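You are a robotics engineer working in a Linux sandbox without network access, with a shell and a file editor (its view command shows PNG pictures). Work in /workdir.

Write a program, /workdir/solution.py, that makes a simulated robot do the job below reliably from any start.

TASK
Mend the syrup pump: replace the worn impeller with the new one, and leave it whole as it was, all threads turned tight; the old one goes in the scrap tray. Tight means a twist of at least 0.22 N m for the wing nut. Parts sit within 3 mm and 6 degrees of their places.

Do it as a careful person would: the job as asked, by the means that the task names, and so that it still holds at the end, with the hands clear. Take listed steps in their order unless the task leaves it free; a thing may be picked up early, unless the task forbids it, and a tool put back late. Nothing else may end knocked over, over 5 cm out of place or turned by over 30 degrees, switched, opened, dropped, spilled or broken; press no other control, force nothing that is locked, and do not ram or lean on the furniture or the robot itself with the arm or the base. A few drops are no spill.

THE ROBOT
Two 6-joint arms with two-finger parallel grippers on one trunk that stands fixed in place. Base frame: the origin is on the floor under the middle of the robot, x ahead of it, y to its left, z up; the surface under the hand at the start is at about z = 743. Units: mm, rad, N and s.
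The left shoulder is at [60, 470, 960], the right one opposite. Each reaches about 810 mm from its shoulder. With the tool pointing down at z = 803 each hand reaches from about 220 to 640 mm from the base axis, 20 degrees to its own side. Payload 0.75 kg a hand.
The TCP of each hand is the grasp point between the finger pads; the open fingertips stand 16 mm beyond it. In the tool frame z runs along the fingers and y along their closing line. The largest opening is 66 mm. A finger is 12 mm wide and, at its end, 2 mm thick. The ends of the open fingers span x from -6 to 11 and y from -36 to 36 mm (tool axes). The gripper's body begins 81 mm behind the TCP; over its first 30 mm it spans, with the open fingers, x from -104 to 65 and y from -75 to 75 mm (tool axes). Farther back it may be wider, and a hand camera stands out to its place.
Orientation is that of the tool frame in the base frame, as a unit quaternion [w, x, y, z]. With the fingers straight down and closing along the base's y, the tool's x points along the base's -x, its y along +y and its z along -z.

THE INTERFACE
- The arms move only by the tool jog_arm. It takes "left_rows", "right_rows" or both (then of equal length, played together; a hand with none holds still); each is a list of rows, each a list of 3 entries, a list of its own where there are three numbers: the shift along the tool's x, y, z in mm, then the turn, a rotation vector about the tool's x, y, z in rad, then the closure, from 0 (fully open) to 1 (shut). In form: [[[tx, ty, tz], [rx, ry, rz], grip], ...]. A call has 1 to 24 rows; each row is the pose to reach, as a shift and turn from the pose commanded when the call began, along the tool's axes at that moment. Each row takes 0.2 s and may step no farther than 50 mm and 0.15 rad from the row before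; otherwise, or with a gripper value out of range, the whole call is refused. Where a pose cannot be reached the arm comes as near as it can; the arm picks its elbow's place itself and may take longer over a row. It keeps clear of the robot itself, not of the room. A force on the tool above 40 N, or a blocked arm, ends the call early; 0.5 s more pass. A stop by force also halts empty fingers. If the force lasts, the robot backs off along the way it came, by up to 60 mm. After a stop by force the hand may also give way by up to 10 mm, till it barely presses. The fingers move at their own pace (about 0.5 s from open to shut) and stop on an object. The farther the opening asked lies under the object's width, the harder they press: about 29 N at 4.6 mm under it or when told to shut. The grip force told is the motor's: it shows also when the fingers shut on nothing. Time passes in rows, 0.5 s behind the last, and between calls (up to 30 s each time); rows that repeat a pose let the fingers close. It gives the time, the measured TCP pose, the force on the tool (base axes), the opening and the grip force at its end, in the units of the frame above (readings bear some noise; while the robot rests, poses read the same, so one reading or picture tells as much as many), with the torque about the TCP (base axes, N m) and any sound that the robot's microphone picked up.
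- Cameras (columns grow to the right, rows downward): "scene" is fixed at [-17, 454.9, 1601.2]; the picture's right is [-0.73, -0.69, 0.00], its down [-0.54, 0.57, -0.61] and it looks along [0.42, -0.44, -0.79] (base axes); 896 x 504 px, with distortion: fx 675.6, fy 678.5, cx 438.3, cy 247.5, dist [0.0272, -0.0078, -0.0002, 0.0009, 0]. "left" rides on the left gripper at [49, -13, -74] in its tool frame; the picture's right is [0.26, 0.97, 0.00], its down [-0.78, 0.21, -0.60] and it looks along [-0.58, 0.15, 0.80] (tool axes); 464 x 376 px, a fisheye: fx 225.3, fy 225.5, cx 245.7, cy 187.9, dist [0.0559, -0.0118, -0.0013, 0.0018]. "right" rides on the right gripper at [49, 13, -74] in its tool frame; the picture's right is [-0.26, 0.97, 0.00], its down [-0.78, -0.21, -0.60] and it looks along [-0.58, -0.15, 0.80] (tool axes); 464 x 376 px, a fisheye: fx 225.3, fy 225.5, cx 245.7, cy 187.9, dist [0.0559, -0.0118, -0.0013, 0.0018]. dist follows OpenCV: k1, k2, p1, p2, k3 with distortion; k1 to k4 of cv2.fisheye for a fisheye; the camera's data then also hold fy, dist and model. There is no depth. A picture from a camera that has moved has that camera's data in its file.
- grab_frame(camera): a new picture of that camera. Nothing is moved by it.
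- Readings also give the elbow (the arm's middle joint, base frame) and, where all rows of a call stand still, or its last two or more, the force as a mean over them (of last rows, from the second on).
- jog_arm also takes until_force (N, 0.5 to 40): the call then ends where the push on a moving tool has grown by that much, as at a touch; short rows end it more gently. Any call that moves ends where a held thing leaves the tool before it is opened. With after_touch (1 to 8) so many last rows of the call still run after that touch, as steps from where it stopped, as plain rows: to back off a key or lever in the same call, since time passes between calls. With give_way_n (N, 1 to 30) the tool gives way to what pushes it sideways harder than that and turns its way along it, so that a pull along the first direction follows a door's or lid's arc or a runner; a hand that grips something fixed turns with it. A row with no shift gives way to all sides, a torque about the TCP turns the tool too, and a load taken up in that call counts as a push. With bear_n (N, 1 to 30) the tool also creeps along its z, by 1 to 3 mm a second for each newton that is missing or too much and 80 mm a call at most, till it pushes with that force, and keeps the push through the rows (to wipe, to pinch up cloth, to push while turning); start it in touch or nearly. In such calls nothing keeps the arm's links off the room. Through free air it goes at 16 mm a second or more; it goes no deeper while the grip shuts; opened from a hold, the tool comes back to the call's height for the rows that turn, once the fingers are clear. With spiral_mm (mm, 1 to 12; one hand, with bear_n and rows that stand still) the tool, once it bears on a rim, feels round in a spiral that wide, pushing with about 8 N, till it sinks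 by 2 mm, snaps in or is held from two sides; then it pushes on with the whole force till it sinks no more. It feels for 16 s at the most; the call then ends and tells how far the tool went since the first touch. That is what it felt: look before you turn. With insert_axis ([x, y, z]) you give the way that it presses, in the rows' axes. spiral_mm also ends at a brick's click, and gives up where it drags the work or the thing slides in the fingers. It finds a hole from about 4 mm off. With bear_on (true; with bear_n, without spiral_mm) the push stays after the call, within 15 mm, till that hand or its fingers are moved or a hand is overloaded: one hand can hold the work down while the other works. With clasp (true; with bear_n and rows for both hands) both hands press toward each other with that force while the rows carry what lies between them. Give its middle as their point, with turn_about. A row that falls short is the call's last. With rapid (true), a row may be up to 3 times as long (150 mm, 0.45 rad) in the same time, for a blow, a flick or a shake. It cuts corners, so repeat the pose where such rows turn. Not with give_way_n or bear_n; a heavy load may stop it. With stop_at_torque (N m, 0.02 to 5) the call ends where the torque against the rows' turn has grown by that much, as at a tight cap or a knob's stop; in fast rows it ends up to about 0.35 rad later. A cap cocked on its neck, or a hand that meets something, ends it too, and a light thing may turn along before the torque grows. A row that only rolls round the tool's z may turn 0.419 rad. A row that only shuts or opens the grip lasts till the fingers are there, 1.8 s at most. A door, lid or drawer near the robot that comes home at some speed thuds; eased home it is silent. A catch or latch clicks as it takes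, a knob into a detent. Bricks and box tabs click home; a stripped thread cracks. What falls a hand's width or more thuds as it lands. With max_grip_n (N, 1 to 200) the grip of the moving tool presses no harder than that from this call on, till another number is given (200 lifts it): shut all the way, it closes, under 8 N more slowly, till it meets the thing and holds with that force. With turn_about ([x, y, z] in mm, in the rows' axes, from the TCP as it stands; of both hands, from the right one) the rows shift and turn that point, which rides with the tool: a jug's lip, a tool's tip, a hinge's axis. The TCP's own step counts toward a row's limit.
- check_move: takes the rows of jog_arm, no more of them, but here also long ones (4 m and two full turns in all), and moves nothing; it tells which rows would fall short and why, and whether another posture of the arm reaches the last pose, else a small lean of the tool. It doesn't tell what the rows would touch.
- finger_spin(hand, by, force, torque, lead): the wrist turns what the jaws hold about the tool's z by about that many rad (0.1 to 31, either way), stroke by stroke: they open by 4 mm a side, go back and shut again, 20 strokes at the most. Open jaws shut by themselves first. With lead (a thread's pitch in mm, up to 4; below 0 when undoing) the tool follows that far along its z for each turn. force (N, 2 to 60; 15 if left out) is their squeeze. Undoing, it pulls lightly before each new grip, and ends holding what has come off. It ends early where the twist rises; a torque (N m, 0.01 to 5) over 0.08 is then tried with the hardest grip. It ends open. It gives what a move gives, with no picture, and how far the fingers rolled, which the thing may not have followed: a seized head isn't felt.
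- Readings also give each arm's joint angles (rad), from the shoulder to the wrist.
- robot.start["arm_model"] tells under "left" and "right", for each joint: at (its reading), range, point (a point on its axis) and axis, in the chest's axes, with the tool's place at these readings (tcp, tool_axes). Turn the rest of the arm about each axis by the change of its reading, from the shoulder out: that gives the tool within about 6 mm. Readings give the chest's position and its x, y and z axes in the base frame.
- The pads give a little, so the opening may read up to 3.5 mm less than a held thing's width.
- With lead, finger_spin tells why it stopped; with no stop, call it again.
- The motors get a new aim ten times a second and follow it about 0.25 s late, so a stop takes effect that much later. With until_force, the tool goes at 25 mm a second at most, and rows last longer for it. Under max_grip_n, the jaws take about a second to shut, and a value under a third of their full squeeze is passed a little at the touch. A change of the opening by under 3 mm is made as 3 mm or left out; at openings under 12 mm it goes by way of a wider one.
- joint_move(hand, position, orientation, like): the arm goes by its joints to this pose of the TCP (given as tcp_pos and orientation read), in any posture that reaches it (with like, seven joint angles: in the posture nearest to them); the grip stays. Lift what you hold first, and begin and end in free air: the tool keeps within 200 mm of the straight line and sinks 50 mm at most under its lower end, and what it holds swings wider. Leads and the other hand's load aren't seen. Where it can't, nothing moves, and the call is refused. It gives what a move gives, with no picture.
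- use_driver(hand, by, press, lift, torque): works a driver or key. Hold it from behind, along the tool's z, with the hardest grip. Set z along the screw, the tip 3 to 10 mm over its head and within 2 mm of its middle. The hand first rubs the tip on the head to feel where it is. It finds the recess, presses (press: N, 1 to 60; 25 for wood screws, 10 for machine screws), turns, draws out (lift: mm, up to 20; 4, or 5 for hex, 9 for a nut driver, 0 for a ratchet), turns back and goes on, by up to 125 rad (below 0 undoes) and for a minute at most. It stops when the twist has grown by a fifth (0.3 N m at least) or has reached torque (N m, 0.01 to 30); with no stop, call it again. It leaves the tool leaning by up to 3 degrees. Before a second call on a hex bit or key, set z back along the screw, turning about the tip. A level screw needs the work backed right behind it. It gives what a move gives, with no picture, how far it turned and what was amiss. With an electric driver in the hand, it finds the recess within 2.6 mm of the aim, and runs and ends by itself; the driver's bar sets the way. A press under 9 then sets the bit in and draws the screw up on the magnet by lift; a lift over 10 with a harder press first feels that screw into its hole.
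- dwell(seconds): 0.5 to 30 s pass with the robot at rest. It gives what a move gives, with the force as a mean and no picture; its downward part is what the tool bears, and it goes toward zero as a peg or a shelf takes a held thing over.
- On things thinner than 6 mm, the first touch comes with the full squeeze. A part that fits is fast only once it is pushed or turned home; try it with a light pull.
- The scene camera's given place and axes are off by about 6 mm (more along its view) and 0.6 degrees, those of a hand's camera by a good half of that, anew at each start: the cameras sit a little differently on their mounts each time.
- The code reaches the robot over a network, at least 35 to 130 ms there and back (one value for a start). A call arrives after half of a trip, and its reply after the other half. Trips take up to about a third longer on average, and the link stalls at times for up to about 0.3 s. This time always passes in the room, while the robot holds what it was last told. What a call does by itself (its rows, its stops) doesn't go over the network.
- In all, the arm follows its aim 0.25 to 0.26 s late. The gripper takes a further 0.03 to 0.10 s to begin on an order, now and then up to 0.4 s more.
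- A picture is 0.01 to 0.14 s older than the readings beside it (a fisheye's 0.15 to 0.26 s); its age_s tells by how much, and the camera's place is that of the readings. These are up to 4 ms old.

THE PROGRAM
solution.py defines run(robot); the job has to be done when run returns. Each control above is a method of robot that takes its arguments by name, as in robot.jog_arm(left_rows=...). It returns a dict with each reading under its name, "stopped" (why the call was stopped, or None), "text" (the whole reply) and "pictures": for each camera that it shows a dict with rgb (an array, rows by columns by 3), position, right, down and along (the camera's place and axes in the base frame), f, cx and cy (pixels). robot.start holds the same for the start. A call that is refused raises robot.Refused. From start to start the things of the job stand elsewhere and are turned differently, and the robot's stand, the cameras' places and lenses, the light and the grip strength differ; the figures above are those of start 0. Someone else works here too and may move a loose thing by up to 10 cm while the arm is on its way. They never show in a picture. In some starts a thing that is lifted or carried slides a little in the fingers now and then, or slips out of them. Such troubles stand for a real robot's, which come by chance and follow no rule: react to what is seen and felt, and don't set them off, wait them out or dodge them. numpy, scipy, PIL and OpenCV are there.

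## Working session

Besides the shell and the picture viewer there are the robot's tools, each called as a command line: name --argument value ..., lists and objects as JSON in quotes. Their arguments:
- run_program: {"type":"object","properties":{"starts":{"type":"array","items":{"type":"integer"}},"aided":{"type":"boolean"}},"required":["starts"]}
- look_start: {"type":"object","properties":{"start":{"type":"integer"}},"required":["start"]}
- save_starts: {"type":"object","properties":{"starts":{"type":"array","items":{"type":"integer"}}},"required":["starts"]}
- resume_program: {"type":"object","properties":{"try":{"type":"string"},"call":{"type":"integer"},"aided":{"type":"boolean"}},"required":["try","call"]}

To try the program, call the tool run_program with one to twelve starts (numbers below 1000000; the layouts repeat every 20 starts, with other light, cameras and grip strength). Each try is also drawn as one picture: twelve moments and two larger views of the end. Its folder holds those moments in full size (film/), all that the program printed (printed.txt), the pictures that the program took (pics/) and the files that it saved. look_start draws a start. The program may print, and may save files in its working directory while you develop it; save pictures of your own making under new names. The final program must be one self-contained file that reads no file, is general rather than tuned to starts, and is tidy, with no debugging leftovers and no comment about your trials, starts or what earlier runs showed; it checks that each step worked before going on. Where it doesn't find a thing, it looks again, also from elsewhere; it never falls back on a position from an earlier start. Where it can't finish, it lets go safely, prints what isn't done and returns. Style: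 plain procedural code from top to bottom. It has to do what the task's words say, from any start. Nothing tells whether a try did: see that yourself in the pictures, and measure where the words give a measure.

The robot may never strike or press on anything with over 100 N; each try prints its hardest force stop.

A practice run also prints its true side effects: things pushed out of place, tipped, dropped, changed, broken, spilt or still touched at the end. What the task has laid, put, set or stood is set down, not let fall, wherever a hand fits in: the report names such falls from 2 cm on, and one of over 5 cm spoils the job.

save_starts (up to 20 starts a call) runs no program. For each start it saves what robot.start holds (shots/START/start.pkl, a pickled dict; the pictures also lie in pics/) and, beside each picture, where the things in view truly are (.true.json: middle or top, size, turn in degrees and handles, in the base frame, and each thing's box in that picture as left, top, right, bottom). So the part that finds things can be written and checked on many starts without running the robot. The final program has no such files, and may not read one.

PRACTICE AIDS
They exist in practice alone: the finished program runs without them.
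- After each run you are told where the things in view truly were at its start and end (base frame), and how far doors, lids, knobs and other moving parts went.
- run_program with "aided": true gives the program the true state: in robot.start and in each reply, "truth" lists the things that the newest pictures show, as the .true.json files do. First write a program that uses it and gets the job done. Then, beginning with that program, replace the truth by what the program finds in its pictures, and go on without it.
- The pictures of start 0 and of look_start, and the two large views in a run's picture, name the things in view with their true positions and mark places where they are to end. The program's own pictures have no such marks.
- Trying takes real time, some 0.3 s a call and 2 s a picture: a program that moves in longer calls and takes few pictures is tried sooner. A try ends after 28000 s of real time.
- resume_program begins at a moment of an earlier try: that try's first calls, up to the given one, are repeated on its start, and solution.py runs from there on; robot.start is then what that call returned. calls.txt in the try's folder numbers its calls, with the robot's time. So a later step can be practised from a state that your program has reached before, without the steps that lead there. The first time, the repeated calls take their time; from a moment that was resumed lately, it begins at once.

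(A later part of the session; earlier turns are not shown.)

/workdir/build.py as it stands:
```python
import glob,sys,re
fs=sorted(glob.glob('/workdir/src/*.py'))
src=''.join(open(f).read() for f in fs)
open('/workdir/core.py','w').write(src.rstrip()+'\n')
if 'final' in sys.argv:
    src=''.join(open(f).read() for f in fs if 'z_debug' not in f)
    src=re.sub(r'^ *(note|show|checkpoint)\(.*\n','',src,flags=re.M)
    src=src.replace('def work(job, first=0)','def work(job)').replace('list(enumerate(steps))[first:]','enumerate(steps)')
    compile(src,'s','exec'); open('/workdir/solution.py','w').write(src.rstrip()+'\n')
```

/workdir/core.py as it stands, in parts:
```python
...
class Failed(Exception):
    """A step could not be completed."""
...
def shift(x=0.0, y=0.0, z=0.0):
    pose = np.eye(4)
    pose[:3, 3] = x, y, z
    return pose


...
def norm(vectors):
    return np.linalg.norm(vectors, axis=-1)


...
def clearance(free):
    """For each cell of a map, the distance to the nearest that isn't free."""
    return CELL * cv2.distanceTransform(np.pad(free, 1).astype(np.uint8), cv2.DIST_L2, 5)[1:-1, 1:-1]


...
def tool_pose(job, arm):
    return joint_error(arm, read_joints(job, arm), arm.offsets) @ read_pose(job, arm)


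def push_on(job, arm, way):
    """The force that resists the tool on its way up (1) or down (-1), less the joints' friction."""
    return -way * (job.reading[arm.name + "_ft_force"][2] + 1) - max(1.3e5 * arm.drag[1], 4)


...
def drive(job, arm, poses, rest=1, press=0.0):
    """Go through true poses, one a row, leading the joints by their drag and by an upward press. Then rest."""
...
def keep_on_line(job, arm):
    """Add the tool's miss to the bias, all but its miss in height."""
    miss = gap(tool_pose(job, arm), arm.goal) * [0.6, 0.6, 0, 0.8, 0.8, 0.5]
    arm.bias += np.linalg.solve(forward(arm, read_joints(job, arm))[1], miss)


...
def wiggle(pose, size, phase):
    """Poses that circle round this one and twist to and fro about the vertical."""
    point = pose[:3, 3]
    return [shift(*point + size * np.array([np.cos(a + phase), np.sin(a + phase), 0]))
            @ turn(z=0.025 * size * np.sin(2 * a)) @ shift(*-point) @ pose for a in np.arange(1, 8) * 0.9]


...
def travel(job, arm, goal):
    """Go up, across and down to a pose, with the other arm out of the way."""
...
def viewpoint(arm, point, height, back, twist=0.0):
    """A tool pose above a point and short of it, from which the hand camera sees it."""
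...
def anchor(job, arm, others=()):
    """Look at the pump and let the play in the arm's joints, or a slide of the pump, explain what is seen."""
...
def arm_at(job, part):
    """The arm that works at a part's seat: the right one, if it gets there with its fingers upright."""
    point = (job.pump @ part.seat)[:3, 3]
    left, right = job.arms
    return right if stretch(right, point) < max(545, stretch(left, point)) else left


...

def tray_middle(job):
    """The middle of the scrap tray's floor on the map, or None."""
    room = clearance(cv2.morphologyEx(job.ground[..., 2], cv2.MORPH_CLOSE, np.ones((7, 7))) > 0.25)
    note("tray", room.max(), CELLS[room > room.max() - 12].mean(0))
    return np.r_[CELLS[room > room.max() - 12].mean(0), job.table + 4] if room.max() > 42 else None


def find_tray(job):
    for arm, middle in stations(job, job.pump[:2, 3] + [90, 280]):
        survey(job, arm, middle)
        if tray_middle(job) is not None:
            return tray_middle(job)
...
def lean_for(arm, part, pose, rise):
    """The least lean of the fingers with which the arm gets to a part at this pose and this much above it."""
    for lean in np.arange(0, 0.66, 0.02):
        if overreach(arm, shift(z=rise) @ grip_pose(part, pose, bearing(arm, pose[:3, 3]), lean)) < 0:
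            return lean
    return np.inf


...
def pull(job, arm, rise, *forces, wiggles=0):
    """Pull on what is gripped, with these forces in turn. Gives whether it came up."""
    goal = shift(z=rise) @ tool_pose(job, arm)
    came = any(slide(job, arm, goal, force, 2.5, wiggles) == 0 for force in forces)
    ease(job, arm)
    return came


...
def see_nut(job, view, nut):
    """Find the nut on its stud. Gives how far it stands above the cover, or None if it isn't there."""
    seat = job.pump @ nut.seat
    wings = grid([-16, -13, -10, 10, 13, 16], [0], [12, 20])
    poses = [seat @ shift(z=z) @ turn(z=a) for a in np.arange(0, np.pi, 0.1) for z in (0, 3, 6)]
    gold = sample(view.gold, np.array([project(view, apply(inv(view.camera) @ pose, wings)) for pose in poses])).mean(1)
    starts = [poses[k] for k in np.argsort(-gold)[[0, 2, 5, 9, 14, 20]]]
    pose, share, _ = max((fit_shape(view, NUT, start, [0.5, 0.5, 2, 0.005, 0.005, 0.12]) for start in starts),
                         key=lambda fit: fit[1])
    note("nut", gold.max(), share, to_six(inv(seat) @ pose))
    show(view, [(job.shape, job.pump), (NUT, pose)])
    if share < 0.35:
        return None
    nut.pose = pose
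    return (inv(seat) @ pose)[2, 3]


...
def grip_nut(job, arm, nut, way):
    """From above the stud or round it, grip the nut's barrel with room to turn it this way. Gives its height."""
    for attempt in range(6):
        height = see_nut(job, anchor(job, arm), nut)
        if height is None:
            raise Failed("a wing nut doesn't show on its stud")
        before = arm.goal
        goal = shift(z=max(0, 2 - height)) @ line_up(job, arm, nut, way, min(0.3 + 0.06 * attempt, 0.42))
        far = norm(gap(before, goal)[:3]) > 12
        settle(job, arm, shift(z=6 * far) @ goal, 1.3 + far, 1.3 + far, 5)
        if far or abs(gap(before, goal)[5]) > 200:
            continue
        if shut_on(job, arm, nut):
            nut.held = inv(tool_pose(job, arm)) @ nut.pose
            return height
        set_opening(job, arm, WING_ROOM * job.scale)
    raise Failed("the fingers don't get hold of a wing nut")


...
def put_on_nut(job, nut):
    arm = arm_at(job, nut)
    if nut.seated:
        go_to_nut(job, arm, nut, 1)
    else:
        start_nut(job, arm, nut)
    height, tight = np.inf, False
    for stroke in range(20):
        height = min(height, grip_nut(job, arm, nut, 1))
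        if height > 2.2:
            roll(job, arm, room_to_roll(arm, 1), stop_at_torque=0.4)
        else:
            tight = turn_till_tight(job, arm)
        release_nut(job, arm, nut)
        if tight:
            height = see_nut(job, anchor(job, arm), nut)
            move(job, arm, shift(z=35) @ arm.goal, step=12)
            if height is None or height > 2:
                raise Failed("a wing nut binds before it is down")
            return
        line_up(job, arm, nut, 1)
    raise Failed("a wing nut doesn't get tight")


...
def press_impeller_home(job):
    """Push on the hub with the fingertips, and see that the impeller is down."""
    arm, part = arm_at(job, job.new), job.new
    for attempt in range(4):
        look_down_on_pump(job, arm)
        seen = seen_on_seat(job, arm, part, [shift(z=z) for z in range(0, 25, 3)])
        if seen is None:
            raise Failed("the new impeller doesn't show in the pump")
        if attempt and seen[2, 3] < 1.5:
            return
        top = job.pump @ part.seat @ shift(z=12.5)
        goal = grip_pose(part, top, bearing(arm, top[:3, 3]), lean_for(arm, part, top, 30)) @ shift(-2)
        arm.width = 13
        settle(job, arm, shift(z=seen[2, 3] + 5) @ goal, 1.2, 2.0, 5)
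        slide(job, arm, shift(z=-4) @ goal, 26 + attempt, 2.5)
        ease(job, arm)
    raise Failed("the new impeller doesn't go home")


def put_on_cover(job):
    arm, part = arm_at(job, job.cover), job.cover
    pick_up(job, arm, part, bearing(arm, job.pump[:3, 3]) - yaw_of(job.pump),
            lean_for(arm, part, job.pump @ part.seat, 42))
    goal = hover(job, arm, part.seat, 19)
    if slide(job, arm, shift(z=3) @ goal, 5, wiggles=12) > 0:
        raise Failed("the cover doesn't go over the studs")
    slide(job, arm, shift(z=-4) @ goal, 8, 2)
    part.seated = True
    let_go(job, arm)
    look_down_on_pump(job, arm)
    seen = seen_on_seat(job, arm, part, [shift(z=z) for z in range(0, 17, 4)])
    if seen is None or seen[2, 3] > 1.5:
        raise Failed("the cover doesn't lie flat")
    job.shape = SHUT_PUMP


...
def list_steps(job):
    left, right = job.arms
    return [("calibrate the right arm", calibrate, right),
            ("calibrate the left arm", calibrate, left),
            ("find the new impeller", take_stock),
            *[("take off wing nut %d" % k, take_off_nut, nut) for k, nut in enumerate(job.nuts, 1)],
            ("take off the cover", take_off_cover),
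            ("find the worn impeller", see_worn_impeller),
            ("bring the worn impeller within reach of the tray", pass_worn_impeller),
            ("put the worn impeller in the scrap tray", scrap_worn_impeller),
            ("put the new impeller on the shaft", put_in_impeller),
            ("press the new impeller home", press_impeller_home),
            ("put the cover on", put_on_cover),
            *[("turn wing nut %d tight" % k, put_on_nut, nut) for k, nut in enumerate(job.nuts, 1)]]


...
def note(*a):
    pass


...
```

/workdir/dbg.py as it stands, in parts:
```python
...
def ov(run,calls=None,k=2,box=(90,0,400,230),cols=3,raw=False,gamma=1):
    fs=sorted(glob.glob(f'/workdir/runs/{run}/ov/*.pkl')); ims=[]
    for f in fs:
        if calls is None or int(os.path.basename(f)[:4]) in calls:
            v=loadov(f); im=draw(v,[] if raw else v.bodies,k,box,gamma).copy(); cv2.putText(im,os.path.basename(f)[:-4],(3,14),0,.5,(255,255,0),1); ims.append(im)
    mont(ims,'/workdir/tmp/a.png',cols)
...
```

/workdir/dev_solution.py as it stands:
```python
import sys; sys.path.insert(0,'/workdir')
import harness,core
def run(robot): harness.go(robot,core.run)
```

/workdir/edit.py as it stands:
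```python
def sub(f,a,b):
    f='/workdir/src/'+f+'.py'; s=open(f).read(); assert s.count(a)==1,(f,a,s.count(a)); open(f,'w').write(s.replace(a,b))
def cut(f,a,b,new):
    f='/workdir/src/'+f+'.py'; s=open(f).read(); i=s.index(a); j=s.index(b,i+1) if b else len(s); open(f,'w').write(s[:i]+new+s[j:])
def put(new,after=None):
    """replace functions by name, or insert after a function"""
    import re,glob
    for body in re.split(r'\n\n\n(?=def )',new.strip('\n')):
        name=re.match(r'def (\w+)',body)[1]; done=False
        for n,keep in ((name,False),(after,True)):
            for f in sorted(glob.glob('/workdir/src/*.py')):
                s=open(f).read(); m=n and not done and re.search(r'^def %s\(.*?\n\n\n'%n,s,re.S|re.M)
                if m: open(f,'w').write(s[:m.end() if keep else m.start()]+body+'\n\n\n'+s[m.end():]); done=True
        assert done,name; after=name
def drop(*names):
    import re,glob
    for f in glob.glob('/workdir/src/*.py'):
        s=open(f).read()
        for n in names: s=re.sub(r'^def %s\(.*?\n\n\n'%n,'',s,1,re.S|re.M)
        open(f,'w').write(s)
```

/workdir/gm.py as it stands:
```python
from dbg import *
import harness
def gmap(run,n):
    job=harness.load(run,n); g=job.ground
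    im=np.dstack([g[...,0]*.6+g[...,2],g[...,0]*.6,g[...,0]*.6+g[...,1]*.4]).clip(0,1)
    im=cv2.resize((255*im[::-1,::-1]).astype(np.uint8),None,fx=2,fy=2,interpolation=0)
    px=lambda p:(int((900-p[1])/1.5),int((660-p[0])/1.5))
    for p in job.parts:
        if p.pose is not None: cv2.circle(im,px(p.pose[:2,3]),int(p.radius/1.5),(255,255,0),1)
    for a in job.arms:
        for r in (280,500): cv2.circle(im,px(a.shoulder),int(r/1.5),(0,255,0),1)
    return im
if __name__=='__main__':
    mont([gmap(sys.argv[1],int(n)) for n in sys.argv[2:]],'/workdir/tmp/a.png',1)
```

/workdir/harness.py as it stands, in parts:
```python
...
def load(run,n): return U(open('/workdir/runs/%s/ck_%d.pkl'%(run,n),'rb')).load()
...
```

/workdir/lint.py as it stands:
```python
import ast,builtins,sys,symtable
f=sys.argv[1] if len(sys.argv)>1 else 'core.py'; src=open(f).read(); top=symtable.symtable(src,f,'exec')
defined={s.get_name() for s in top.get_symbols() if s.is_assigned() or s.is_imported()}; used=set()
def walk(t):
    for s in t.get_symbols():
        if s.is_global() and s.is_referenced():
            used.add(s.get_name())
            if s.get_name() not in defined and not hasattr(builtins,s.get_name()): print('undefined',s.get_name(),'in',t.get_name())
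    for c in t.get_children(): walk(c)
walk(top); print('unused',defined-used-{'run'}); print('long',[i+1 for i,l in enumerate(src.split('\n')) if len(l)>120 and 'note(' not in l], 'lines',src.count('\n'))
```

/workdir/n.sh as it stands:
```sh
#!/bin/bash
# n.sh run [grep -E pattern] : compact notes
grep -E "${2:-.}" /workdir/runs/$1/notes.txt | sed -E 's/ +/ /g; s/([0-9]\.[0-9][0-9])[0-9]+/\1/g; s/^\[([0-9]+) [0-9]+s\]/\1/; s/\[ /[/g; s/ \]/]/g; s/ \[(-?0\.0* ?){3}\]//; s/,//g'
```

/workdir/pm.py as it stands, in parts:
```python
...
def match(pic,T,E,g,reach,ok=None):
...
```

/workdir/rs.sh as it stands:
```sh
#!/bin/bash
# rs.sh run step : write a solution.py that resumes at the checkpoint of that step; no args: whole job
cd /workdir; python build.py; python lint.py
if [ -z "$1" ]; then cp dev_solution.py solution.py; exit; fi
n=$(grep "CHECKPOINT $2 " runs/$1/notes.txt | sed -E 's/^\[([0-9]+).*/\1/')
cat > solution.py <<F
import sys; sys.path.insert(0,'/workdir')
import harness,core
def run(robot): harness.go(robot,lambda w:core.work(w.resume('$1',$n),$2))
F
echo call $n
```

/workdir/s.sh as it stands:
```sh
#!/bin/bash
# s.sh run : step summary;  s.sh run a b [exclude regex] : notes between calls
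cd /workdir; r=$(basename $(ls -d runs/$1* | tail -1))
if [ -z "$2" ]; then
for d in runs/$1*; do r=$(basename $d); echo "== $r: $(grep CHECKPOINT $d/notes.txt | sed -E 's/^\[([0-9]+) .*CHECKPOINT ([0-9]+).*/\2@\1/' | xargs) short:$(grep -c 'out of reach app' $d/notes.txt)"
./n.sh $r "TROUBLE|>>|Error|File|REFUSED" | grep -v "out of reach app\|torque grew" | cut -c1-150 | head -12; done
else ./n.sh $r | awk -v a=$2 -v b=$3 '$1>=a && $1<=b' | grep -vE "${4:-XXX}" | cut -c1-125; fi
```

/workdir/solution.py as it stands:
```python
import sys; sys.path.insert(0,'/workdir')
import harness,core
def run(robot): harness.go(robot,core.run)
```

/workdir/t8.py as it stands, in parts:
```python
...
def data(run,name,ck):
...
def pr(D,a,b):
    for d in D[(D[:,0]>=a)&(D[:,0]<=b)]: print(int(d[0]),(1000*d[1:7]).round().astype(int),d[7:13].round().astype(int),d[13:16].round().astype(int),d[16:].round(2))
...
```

View /workdir/tmp/a.png

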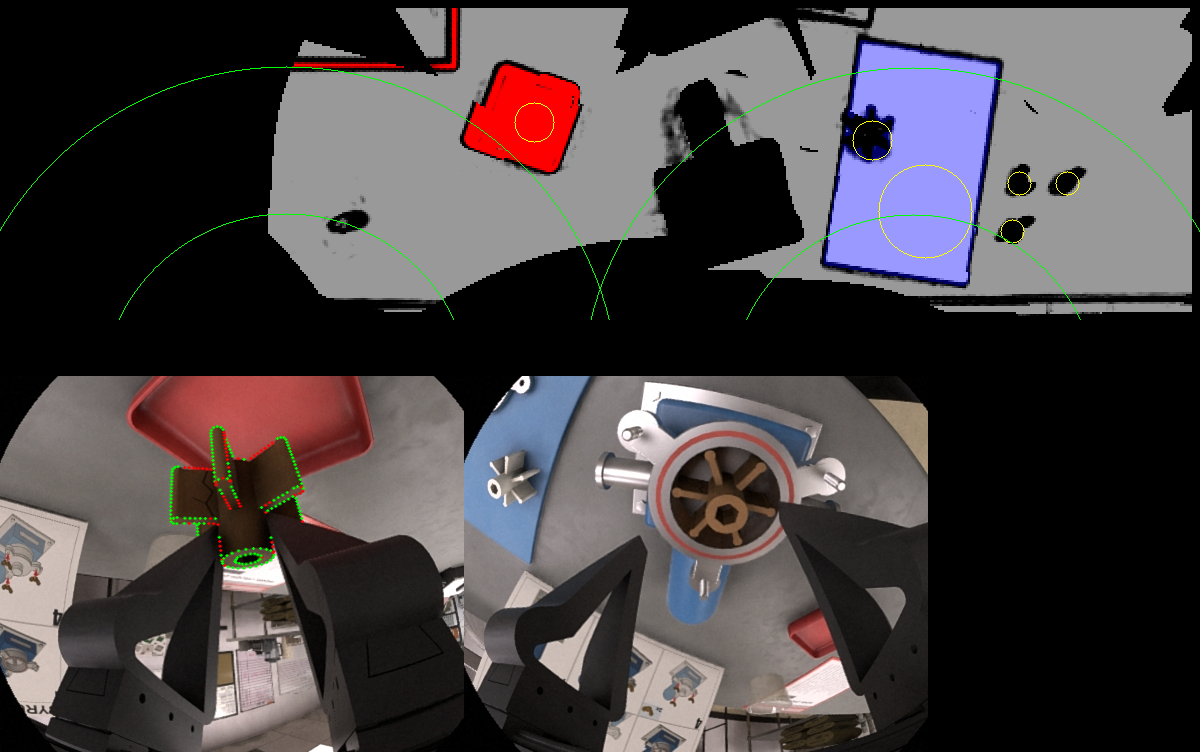

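```bash
cd /workdir && python - <<'E'
from edit import *
put('''
def tray_middle(job):
    """The middle of the scrap tray's floor on the map, or None."""
    red = cv2.morphologyEx(np.uint8(job.ground[..., 2] > 0.25), cv2.MORPH_OPEN, np.ones((6, 6)))
    for contour in cv2.findContours(red, cv2.RETR_EXTERNAL, cv2.CHAIN_APPROX_SIMPLE)[0]:
        if cv2.minEnclosingCircle(contour)[1] * CELL < 125:
            cv2.fillConvexPoly(red, cv2.convexHull(contour), 1)
    room = clearance(cv2.morphologyEx(red, cv2.MORPH_CLOSE, np.ones((7, 7))))
    note("tray", room.max(), CELLS[room > room.max() - 12].mean(0))
    return np.r_[CELLS[room > room.max() - 12].mean(0), job.table + 4] if room.max() > 42 else None
''')
E
./rs.sh; python - <<'E'
from gm import *
for r,n in (('024_start30',473),('021_start2',355)):
    job=harness.load(r,n); print(tray_middle(job))
E
```

```text
unused {'VANE'}
long [] lines 1559
[485.478 113.957 734.663]
[421.382 102.607 742.996]
```

run_program --starts '[26]'

```text
start 26: the program ran to its end; ended at 1214 s after 743 calls; force stops 0; side effects: none; picture: runs/025_start26/film.png
truly, at the start (base frame, mm): syrup pump middle [388.0, -187.0, 807.0], turned -119.0 degrees; new impeller middle [500.0, -397.0, 781.0], turned 161.0 degrees; pump cover middle [356.0, -170.0, 865.0], turned -119.0 degrees; wing nut middle [398.0, -193.0, 869.0], turned 164.0 degrees; wing nut middle [343.0, -101.0, 868.0], turned -119.0 degrees; wing nut middle [291.0, -195.0, 868.0], turned -21.0 degrees; scrap tray top [472.0, 147.0, 754.0], turned -76.0 degrees; scrap tray middle [472.0, 147.0, 763.0], turned -76.0 degrees
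truly, at the end (base frame, mm): syrup pump middle [388.0, -187.0, 807.0], turned -119.0 degrees; pump cover middle [356.0, -171.0, 865.0], turned -119.0 degrees; wing nut middle [398.0, -193.0, 868.0], turned 93.0 degrees; wing nut middle [291.0, -195.0, 868.0], turned -60.0 degrees; worn impeller middle [479.0, 150.0, 777.0], turned -84.0 degrees; scrap tray top [473.0, 147.0, 754.0], turned -76.0 degrees; spares board middle [454.0, -452.0, 754.0], turned -80.0 degrees; drip insert middle [304.0, 367.0, 762.0], turned -76.0 degrees
```

```bash
cd /workdir; ./s.sh 025
```

```text
== 025_start26: 0@0 1@19 2@47 3@57 4@127 5@220 6@295 7@329 8@331 9@378 10@407 11@437 12@454 13@487 14@564 15@634 99@742 short:0
```

View /workdir/runs/025_start26/film.png

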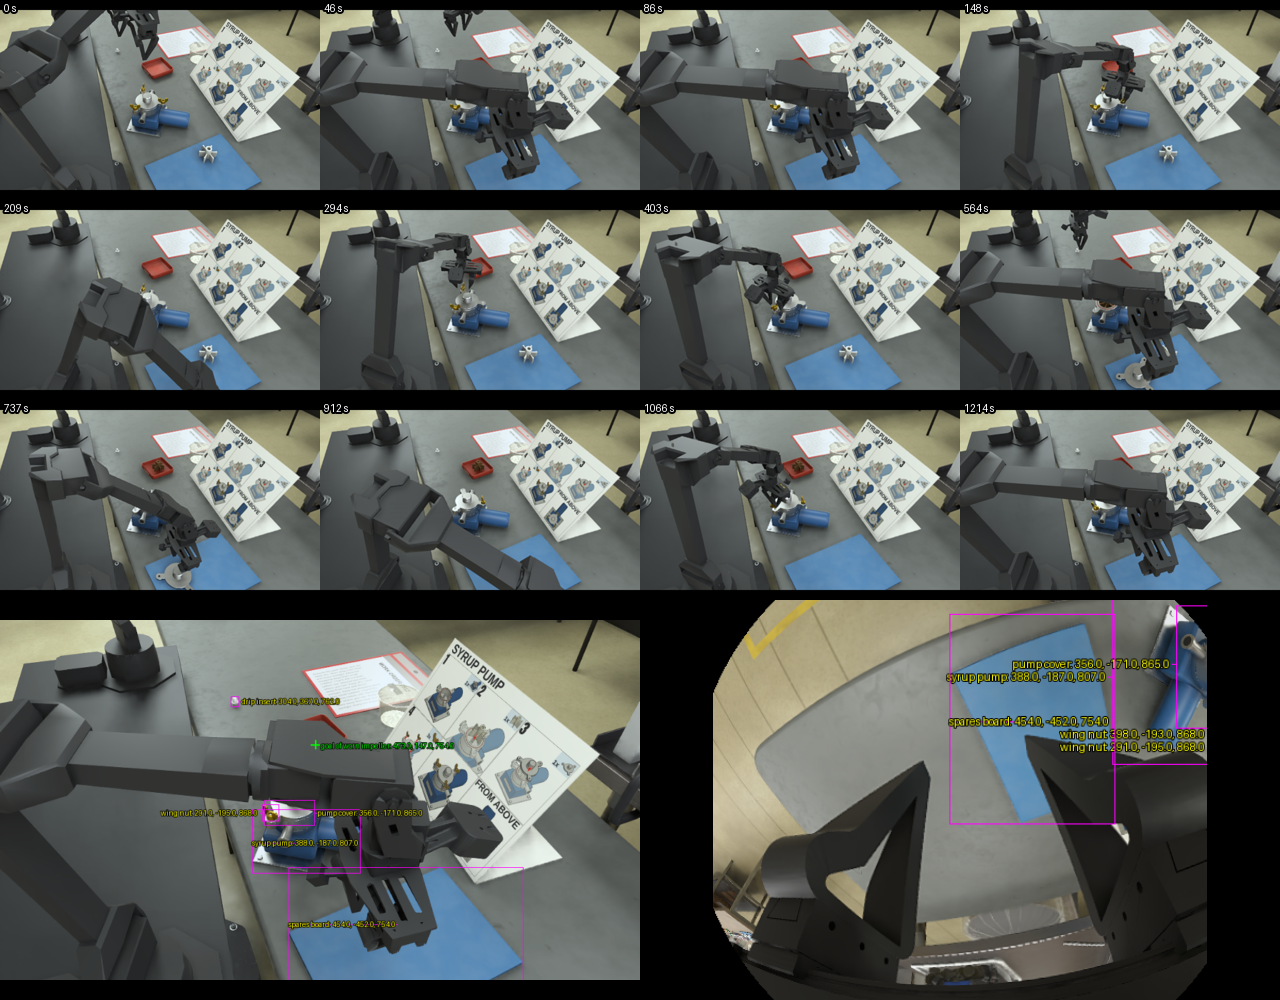

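```bash
cd /workdir && cat > q.py <<'E'
"""q.py RUNPREFIX: quality digest"""
import re,sys,glob,numpy as np
for d in sorted(glob.glob('/workdir/runs/%s*'%sys.argv[1])):
    N=[(int(m[1]),m[2]) for l in open(d+'/notes.txt') if (m:=re.match(r'\[(\d+) \d+s\] (.*)',l))]
    f=lambda s:[float(x) for x in re.findall(r'-?\d+\.?\d*',s)]
    o=[]
    for k,g in [('sight',lambda v:v[0]),('anchor',lambda v:v[0]),('nut',lambda v:v[1]),('held',lambda v:v[0]),('see ',lambda v:max(v[:2])),('seat',lambda v:v[0])]:
        S=sorted((g(f(s)),n) for n,s in N if s.startswith(k))
        if S: o.append('%s %s~%.2f'%(k.strip(),' '.join('%.2f@%d'%x for x in S[:2]),S[len(S)//2][0]))
    print(d[14:],'; '.join(o))
    print('  seat z',[f(s)[3] for n,s in N if s.startswith('seat')],'tray',[f(s)[0] for n,s in N if s.startswith('in tray')],'true',[(n,np.round(f(s)[:3],1).tolist(),s[-5:].strip()[0]) for n,s in N if s.startswith('true')],'finds',[n for n,s in N if s.startswith('find')])
    T=[(n,f(s)[1],next((f(t)[4] for m,t in N[i:] if t.startswith('nut')),None)) for i,(n,s) in enumerate(N) if s.startswith('slow') and f(s)[1]>=.45]
    H=[(n,np.round(f(s)[1:7],2).tolist()) for n,s in N if s.startswith('held') and (np.linalg.norm(f(s)[1:4])>3 or np.linalg.norm(f(s)[4:6])>.08)]
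    print('  tight',T,'slid',H,'pump slid',[(n,f(s)[7:]) for n,s in N if s.startswith('anchor') and f(s)[0]>.42 and np.linalg.norm(f(s)[7:9])>1])
E
python q.py 025; ./s.sh 025 407 487 "settle|anchor" | awk '{$1=$1};1' | sed 's/slide//'| cut -c1-52 | paste - - - 
```

```text
025_start26 sight 0.22@31 0.34@37~0.52; anchor 0.46@718 0.48@702~0.61; nut 0.52@548 0.54@178~0.62; held 0.45@502 0.50@500~0.60; see 0.53@490 0.55@641~0.62; seat 0.62@487 0.64@439~0.67
  seat z [0.216, 6.305, 1.055, -1.047] tray [0.875] true [(503, [0.8, -0.1, 14.5], 'T'), (579, [0.1, 0.0, 16.8], 'T'), (652, [2.4, 0.1, 18.8], 'F'), (681, [0.3, 0.1, 14.2], 'T')] finds [57]
  tight [(560, 0.5, 0.721), (630, 0.48, -0.773), (738, 0.49, -1.242)] slid [(417, [-0.8, -0.65, -3.15, -0.0, -0.0, 0.04]), (500, [-0.75, -0.06, 3.0, -0.01, 0.0, 0.0]), (675, [-0.08, 0.04, 3.03, -0.0, 0.0, 0.0])] pump slid []
407 in tray 0.87	407 see worn impeller 0.80 0.80 [-0.34 -0.47 -0.01 0	407 CHECKPOINT 10 put the new impeller on the shaft
410 see new impeller 0.83 0.84 [-0.99 -0.42 2.73 -0.	412 see new impeller 0.82 0.82 [0.07 -0.04 -0.30 -0.	414 shut new impeller 19.80 33.40
417 held 0.72 [-0.80 -0.65 -3.15 -0.00 -0.00 0.04]	419 held 0.75 [0.05 0.04 0.13 0.00 -0.00 -0.00]	421  0.00 0 [-0.4 0.4 11.3] [1.4 0.9 4.8]
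422  0.70 0 [-0.6 -0.3 8.9] [1.8 2.3 3.7]	423  1.00 0 [-0.5 -0.2 7.8] [0.7 -0.4 7.3]	424  2.20 0 [-0.4 -0. 5.5] [1.7 0.1 8.7]
425  2.60 0 [-0.4 0. 3.5] [-4.9 -4.8 6.8]	426  3.20 0 [-0.7 -0.3 2.4] [-2.8 -2.5 10.7]	427  3.30 0 [-0.1 -0. 0.3] [-1.9 -1.4 8.2]
428  3.80 0 [-0.1 -0. 0.1] [-0.7 0.1 12.0]	429  2.70 1 [0. -0.2 -0.5] [7.1 6.6 5.0]	430  0.00 0 [0. -0.2 8.5] [-2.4 -3.8 7.4]
431  3.00 0 [0.2 0. 8.1] [-7.2 -8.8 8.8]	432  5.70 0 [0.2 0.2 5.5] [-2.0 -2.4 10.9]	433  6.90 0 [0.2 0.3 2.3] [0.7 3.0 12.7]
434  7.70 0 [0.1 0.1 -2.9] [0.3 0.6 11.2]	437 CHECKPOINT 11 press the new impeller home	439 seat new impeller 0.63 [0.04 -0.19 6.30 0. 0.00 
441  0.00 0 [-0.3 -0.6 13.7] [2.1 1.4 4.1]	442  1.10 0 [-0.5 0.1 10.7] [1.6 1.2 4.3]	443  1.50 0 [-0.1 0. 8.7] [1.1 2.6 9.7]
444  2.60 0 [-0.4 -0.1 6.6] [0.0 -1.7 8.0]	445  3.70 0 [-0.9 -0.1 5.] [-1.8 -1.5 11.4]	446  5.10 0 [-0.4 -0.1 3.1] [0.9 0.5 13.6]
447  6.20 0 [-0.3 -0.1 3.1] [-0.4 0.5 15.8]	448  8.70 0 [-0.2 -0.1 3.] [-4.0 -4.2 22.6]	449  11.20 0 [-0.2 -0.1 3.] [-0.4 1.0 26.0]
450  13.70 0 [-0.2 -0.1 3.] [1.8 2.7 30.2]	451  13.30 1 [-0.1 -0.1 3.] [2.1 2.5 30.3]	454 seat new impeller 0.70 [-0.03 -0.16 1.05 0.00 -0
454 CHECKPOINT 12 put the cover on	456 see cover 0.79 0.80 [0.17 0.52 -0.59 -0.00 0.00 	459 see cover 0.75 0.75 [-0.08 0.04 0.40 -0. -0. 0.0
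462 shut cover 34.50 32.70	465 held 0.66 [0.07 -0.27 0.03 0.00 -0.00 -0.00]	467 held 0.66 [-0.05 -0.08 0.09 -0. -0. 0.]
469  0.00 0 [-1.2 -0.2 12.2] [-1.9 -1.5 -2.8]	470  0.00 0 [0.2 0.5 9.4] [-0.5 -0.7 -1.0]	471  0.00 0 [0.1 0.1 7.1] [1.2 0.6 -0.5]
472  0.00 0 [0.5 0.6 5.4] [1.6 2.4 -0.1]	473  0.30 0 [-0.1 0.3 3.] [0.7 1.9 -0.5]	474  0.10 0 [-0.2 -0.1 1.4] [1.7 2.3 -0.1]
475  0.50 0 [-0.2 -0.3 -0.4] [1.2 1.7 -0.4]	476  0.00 0 [-0. 0.3 4.4] [0.8 1.7 2.2]	477  0.50 0 [0.1 0.4 4.1] [-2.7 -1.6 2.1]
478  2.20 0 [0.1 0.4 4.] [-4.9 -3.9 2.9]	479  4.20 0 [0.1 0.4 3.9] [-5.5 -5.4 5.6]	480  6.10 0 [0.1 0.4 3.9] [0.0 -0.6 9.0]
481  8.10 0 [0.2 0.4 3.9] [-4.9 -4.7 11.5]	482  8.40 1 [0.2 0.4 3.9] [-4.7 -4.1 11.9]	487 seat cover 0.61 [0.43 -0.31 -1.04 -0.00 0.00 -0.
487 CHECKPOINT 13 turn wing nut 1 tight		
```

```bash
cd /workdir && python - <<'E'
from edit import *
put('''
def check_pump(job):
    """See from above that all three nuts are down on the cover."""
    arm = arm_at(job, job.cover)
    arm.width, doubtful = 66, job.nuts
    for twist in (0, 0.8, -0.8):
        travel(job, arm, viewpoint(arm, job.pump[:3, 3], 85, 20, twist))
        view = anchor(job, arm)
        doubtful = [nut for nut in doubtful if see_nut(job, view, nut) > 2]
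        if not doubtful:
            return
    raise Failed("a wing nut doesn't show down on the cover")
''','put_on_cover')
sub('h_job','''enumerate(job.nuts, 1)]]''','''enumerate(job.nuts, 1)],
            ("DEV recheck", put_on_nut, job.nuts[0]),
            ("see that the pump is whole", check_pump)]''')
sub('g_nuts',"or None if it isn't there","infinite if it isn't there")
sub('g_nuts',"        return None\n","        return np.inf\n")
sub('g_nuts',"if height is None:","if height > 15:")
sub('g_nuts',"if height is None or height > 2:","if height > 2:")
E
./rs.sh; sed -n '100,101p' runs/025_start26/calls.txt | cut -c1-300
```

```text
unused {'VANE'}
long [] lines 1574
100 174.2 s jog_arm
101 175.8 s jog_arm
```

run_program --starts '[37]'

```text
start 37: the program ran to its end; ended at 1331 s after 872 calls; force stops 0; side effects: none; picture: runs/026_start37/film.png
truly, at the start (base frame, mm): syrup pump middle [410.0, 72.0, 784.0], turned -109.0 degrees; new impeller middle [432.0, -194.0, 758.0], turned 113.0 degrees; pump cover middle [378.0, 83.0, 838.0], turned -109.0 degrees; wing nut middle [420.0, 69.0, 841.0], turned -109.0 degrees; wing nut middle [354.0, 144.0, 841.0], turned -1.0 degrees; wing nut middle [322.0, 49.0, 842.0], turned -174.0 degrees; scrap tray top [450.0, 300.0, 734.0], turned -72.0 degrees; scrap tray middle [450.0, 300.0, 742.0], turned -72.0 degrees; drip insert middle [294.0, 517.0, 743.0], turned -76.0 degrees; spares board middle [445.0, -304.0, 734.0], turned -77.0 degrees; deli cup middle [700.0, 325.0, 767.0], turned 6.0 degrees; pump leaflet middle [758.0, 7.0, 867.0], turned -73.0 degrees
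truly, at the end (base frame, mm): syrup pump middle [409.0, 73.0, 784.0], turned -109.0 degrees; pump cover middle [378.0, 83.0, 838.0], turned -109.0 degrees; wing nut middle [420.0, 69.0, 841.0], turned 126.0 degrees; wing nut middle [354.0, 145.0, 841.0], turned -16.0 degrees; wing nut middle [321.0, 50.0, 841.0], turned -52.0 degrees; worn impeller middle [457.0, 301.0, 755.0], turned -80.0 degrees; scrap tray top [455.0, 298.0, 734.0], turned -72.0 degrees; spares board middle [445.0, -304.0, 734.0], turned -77.0 degrees; scrap tray middle [455.0, 298.0, 742.0], turned -72.0 degrees
```

```bash
cd /workdir; ./s.sh 026; python q.py 026
```

```text
== 026_start37: 0@0 1@19 2@40 3@57 4@153 5@244 6@319 7@356 8@359 9@363 10@403 11@456 12@481 13@511 14@636 15@751 16@851 17@868 99@871 short:0
446 >> jog_arm {'stopped': 'stopped in row 2 (right hand): the arm was blocked; the commanded pose is now the measured one' 'stopped in row 2 (right h
446 TROUBLE put_in_impeller stopped in row 2 (right hand): the arm was blocked; the commanded pose is now the measured one
026_start37 sight 0.47@36 0.50@34~0.56; anchor 0.45@850 0.47@673~0.56; nut 0.44@871 0.48@155~0.61; held 0.55@232 0.56@766~0.60; see 0.49@754 0.53@513~0.60; seat 0.55@481 0.55@461~0.56
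  seat z [0.303, 10.793, 1.239, 0.292] tray [0.935] true [(537, [-0.3, 0.2, 15.7], 'T'), (656, [0.0, 0.2, 16.8], 'T'), (767, [1.0, 0.0, 15.0], 'T')] finds [57]
  tight [(632, 0.53, -0.488), (747, 0.45, -0.432), (847, 0.47, 0.168), (864, 0.45, 0.974)] slid [] pump slid []
```

```bash
cd /workdir && ./s.sh 026 403 481 "anchor" | awk '{$1=$1};1' | sed 's/slide//'| cut -c1-56 | paste - - - ; ./s.sh 026 851 871 "anchor|settle" | cut -c1-56 | paste - - -; python - <<'E'
from t8 import *
D=data('026_start37','right',('026_start37',0))
pr(D,438,447)
ov('026_start37',[406,408,409,410,461,481,871],k=2,box=(100,0,400,240),cols=3)
E
```

```text
403 in tray 0.93	403 see worn impeller 0.73 0.73 [0.19 -0.45 -3.14 0.00 0	403 CHECKPOINT 10 put the new impeller on the shaft
407 see new impeller 0.73 0.73 [1.87 0.38 1.07 -0.05 -0.	409 settle 2 [0.7 -0.4 1.4 -0.7 1.2 -0.7]	410 see new impeller 0.66 0.66 [0.09 0.47 0.03 -0.00 0.0
412 settle 2 [-0. -0.3 0.1 -0. 0.3 -0.4]	413 shut new impeller 18.80 32.60	416 held 0.65 [-0.72 -0.43 -0.03 0.00 0.00 0.00]
421 settle 5 [0.8 0.3 0.8 0. -0. -0.2]	422 held 0.66 [-0.05 -0.00 0.04 -0. 0. 0.00]	427 settle 5 [-0. 1. 1.5 0.7 0.1 0.6]
428  0.00 0 [-0.6 -0.1 6.8] [-3.2 -7.1 0.6]	429  0.20 0 [0.1 0.5 3.4] [4.1 7.0 7.8]	430  0.00 0 [0.3 0.7 3.3] [2.0 4.1 9.6]
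431  1.00 1 [0.2 0.6 2.9] [0.8 0.6 -2.6]	432  2.80 1 [0.1 0.6 2.9] [-0.3 -0.6 -0.7]	433  4.80 1 [0. 0.6 2.9] [0.2 -1.2 -0.1]
434  6.80 1 [0. 0.6 2.8] [5.5 11.4 4.2]	435  8.70 1 [-0.2 0.1 1.4] [-1.4 -0.6 2.1]	436  9.80 1 [-0.3 -0.1 0.5] [8.7 14.9 7.0]
437  11.10 1 [-0.3 -0.1 0.5] [2.7 4.7 4.9]	438  12.00 2 [-1. -0.6 -11.5] [-2.8 -7.7 10.3]	439  0.00 0 [-1.1 -0.9 -3.8] [0.1 1.0 -4.7]
440  3.90 0 [-0.7 -0.4 -3.4] [7.8 14.2 -5.9]	441  6.60 0 [-0.5 -0.3 -3.3] [0.0 2.0 -8.4]	442  9.50 0 [-0.5 -0.3 -3.3] [10.7 18.2 -11.4]
443  12.50 0 [-0.2 -0.2 -3.] [10.4 19.7 -11.8]	444  15.40 0 [-0.1 -0.1 -2.9] [0.2 0.4 -18.0]	445  18.30 0 [-0. -0.1 -2.7] [-1.7 -3.4 -20.5]
446 >> jog_arm {'stopped': 'stopped in row 2 (right hand	446 TROUBLE put_in_impeller stopped in row 2 (right hand	448  0.00 0 [-0.7 -0.5 -7.1] [0.0 1.3 -6.7]
449  1.90 0 [-0.7 -0.5 -7.] [3.0 5.6 -7.8]	450  4.30 0 [-0.4 -0.2 -7.1] [-0.9 -2.5 -7.4]	451  6.90 0 [-0.4 -0.1 -6.8] [-3.2 -5.1 -12.6]
452  7.90 1 [-0.3 0.1 -6.6] [6.7 13.2 -9.6]	453  10.30 1 [0. 0.1 -5.4] [-3.2 -7.4 -15.3]	456 CHECKPOINT 11 press the new impeller home
461 seat new impeller 0.55 [0.06 0.39 10.79 -0.00 -0.00 	464 settle 3 [0.7 -0.7 0.8 -1.2 -0.5 0.1]	465  0.00 0 [0.4 -2.2 18.7] [0.9 -1.2 2.2]
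466  2.30 0 [0.3 -1.8 16.3] [-1.6 1.3 2.9]	467  3.10 0 [-0. -0.9 14.] [3.7 -6.6 9.6]	468  4.00 0 [-0. -0.9 13.2] [-1.8 0.8 7.5]
469  5.90 0 [-0.5 -0.7 11.4] [4.1 -6.5 10.6]	470  7.20 0 [-0.4 -0.4 9.6] [3.0 -6.0 11.6]	471  8.40 0 [-0.4 -0.3 7.3] [3.1 -5.0 11.3]
472  9.30 0 [-0.6 -0.5 5.1] [1.7 -4.4 13.7]	473  10.30 0 [-0.3 -0.5 4.9] [-3.0 3.8 15.4]	474  12.60 0 [-0.4 -0.5 5.] [-0.8 0.0 17.2]
475  15.20 0 [-0.4 -0.5 5.] [0.3 -3.9 20.6]	476  17.70 0 [-0.3 -0.5 4.9] [-2.1 0.7 22.9]	477  20.10 0 [-0.3 -0.5 4.9] [-0.7 -1.1 28.5]
478  21.30 1 [-0.3 -0.5 4.9] [3.3 -6.8 32.8]	481 seat new impeller 0.54 [-0.28 0.40 1.23 -0.00 -0.00 	481 CHECKPOINT 12 put the cover on
851 CHECKPOINT 16 DEV recheck	853 nut 0.98 0.61 [0.31 0.15 0.33 0. -0. 2.54]	857 nut 1.00 0.58 [-0.04 0.42 -0.00 0. 0.00 2.54]
859 shut wing nut 13.20 33.40	860 >> jog_arm {'stopped': 'stopped in row 6 (left hand)	860 slow 5 -0.03 12.60 2.56
861 slow 4 0.22 12.60 2.56	862 slow 3 0.32 12.60 2.54	863 slow 2 0.35 12.60 2.52
864 slow 1 0.45 12.80 2.50	867 nut 1.00 0.57 [0.19 0.25 0.97 -0. 0.00 2.53]	868 CHECKPOINT 17 see that the pump is whole
871 nut 0.95 0.51 [0.15 0.45 0.18 0. 0.00 2.54]	871 nut 0.96 0.56 [0.86 -0.00 0.32 0. 0.00 1.09]	871 nut 0.45 0.43 [0.27 -0.10 0.64 0. -0. 1.51]
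871 CHECKPOINT 99 end		
438 [1079  967  735  -31 1155    5] [-2 37 21  3  4 -5] [-8 -1 10] [-0.03 -0.49 -0.02]
439 [1079  956  764  -30 1127    3] [ -4 -42   5   6 -14  -4] [ 1  0 -5] [-0.07 -0.16 -0.01]
440 [1077  956  764  -30 1126    3] [ -3 -54   1   7 -22  -5] [16  0 -6] [-0.04  0.56  0.01]
441 [1077  956  763  -30 1124    3] [ -3 -64  -2   7 -21  -5] [ 2  1 -8] [-0.07  0.25 -0.04]
442 [1077  956  763  -30 1124    3] [ -3 -75  -6   7 -22  -5] [ 21  -1 -11] [ 0.01  0.58 -0.04]
443 [1075  956  763  -23 1124    2] [ -1 -85 -11   0 -24  -4] [ 22   0 -12] [-0.1   0.64 -0.03]
444 [1075  956  763  -23 1124    2] [ -1 -96 -15   0 -25  -4] [  0   0 -18] [ 0.07 -0.03  0.03]
445 [1075  956  761  -23 1126    2] [  -1 -106  -17    0  -29   -4] [ -4   0 -20] [ 0.05  0.09 -0.05]
447 [1075  953  766  -24 1122    2] [ 0  1 -1  1  2  0] [14  0  6] [ 0.03  0.35 -0.01]
```

View /workdir/tmp/a.png

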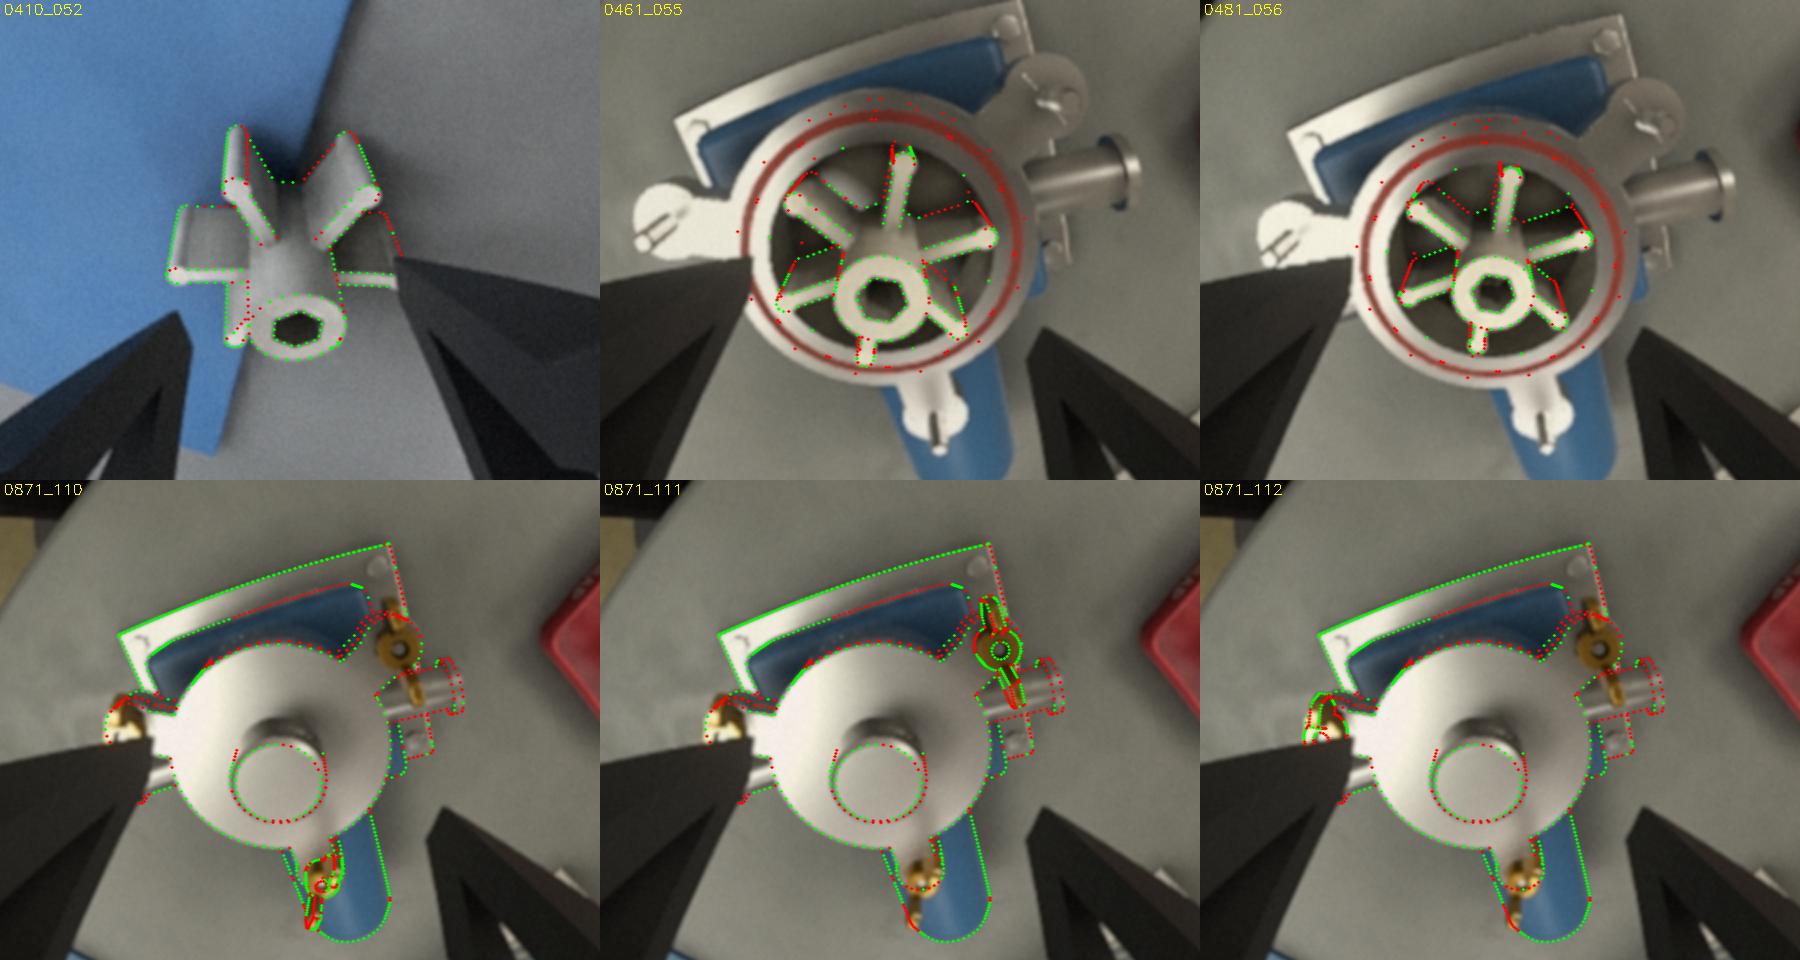

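```bash
cd /workdir && ./s.sh 026 537 636 "anchor|slide|>>|shut" | awk '{$1=$1};1' | sed 's/settle \([0-9]\).*/s\1/; s/nut [0-9.]* [0-9.]* .[-0-9.]* [-0-9.]* \([-0-9.]*\).*/NUT \1/; s/slow //' | xargs -d'\n' printf '%s | '; echo; for a in "025 335 365" "026 366 392"; do ./s.sh $a "anchor|settle|tray|leans" | grep slide | sed -E 's/[][]//g' | awk '{printf "%s:p%s,z%s,F%s ", $1,$3,$7,$10}'; echo; done
```

```text
537 s5 | 537 true [-0.34 0.17 15.65 -0.00 0.00 0.12] True | 547 start [0.67 -0.40 5.69] [1.9 -1.6 1.7] 0.02 12.40 | 557 NUT 6.17 | 560 s2 | 561 NUT 6.22 | 562 s1 | 567 NUT 5.48 | 570 s3 | 575 NUT 4.46 | 576 s1 | 581 NUT 4.08 | 582 s0 | 587 NUT 2.62 | 588 s1 | 593 NUT 2.25 | 594 s1 | 599 NUT 1.48 | 602 s3 | 604 0 0.12 13.20 1.10 | 605 0 0.05 13.20 -0.69 | 606 0 0.07 13.20 -2.48 | 607 0 0.04 13.20 -2.94 | 610 NUT 0.99 | 612 s2 | 614 0 0.07 12.40 -1.09 | 615 0 0.03 12.40 -2.89 | 616 0 0.05 12.40 -2.92 | 619 NUT 0.09 | 621 s1 | 622 NUT 0.86 | 622 s0 | 624 5 -0.03 11.80 -0.12 | 625 4 0.20 11.80 -0.12 | 626 3 0.32 11.80 -0.13 | 627 2 0.37 11.80 -0.15 | 628 1 0.35 12.00 -0.17 | 629 0 0.37 12.00 -0.19 | 630 5 0.15 12.00 -0.42 | 631 4 0.34 12.00 -0.42 | 632 3 0.53 12.00 -0.43 | 635 NUT -0.48 | 636 CHECKPOINT 14 turn wing nut 2 tight | 
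353:p0.00,z-30.9,F-13.0 354:p2.40,z-30.9,F-14.0 355:p4.30,z-30.9,F-12.1 356:p6.80,z-30.9,F-13.5 357:p9.10,z-30.9,F-14.4 358:p10.50,z-30.6,F-14.3 359:p12.00,z-30.6,F-16.2 360:p11.70,z-24.2,F-0.5 361:p9.70,z-18.2,F-10.4 362:p8.00,z-13.3,F-9.1 363:p7.00,z-9.1,F-7.8 364:p6.70,z-6.,F-9.6 365:p7.00,z2.5,F-5.4 
374:p0.00,z-31.,F4.8 375:p2.50,z-31.1,F4.4 376:p5.10,z-31.,F-4.3 377:p7.50,z-31.,F-7.4 378:p10.00,z-31.,F-7.0 379:p12.50,z-31.,F-8.3 380:p15.00,z-31.,F-10.5 381:p15.00,z-22.8,F-3.7 382:p11.80,z-21.,F-17.0 383:p10.40,z-19.9,F-5.5 384:p12.10,z-19.8,F-9.0 385:p14.60,z-19.6,F-13.9 386:p15.00,z-8.4,F-7.7 387:p9.70,z2.8,F-5.5 
```

```bash
cd /workdir && python - <<'E'
from edit import *
put('''
def slide(job, arm, goal, force, step=1.5, wiggles=0, way=-1):
    """Go straight down (-1) or up (1) to a pose with about this force at most, wiggling where the way is barred.

    Gives how far short it ends; the tool then still presses.
    """
    short, press, barred, stuck = way * gap(tool_pose(job, arm), goal)[2], 0.0, 0, False
    while short > 0 and barred < wiggles + 2 and abs(job.reading[arm.name + "_ft_force"][2]) < 34:
        if press < 5 and not stuck:
            keep_on_line(job, arm)
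        pose = shift(z=way * (step - short)) @ goal
        shake = wiggle(pose, min(1 + 0.4 * barred, 3.5), 2.4 * barred) if wiggles and stuck else []
        drive(job, arm, [*shake, pose], rest=1, press=way * press)
        gain, spare = short - way * gap(tool_pose(job, arm), goal)[2], force - push_on(job, arm, way)
        note("slide", round(press, 1), barred, gap(goal, tool_pose(job, arm)).round(1)[:3], job.reading[arm.name + "_ft_force"])
        short, press = short - gain, np.clip(press + min(step - 0.7 * gain, spare), 0, force + 10)
        stuck = spare < 1.5 or press == force + 10
        barred += stuck and gain < step / 2
    return max(short, 0)
''')
sub('f_work','force, 2.5, wiggles) == 0','force, 2.5, wiggles, way=1) == 0')
sub('h_job','''            ("DEV recheck", put_on_nut, job.nuts[0]),\n''','')
sub('h_job','if attempt and seen[2, 3] < 1.5:','if attempt and seen[2, 3] < 1.2 + 0.4 * attempt:')
sub('h_job','if seen is None or seen[2, 3] > 1.5:','if seen is None or seen[2, 3] > 2.5:')
E
./rs.sh
```

```text
unused {'VANE'}
long [] lines 1572
```

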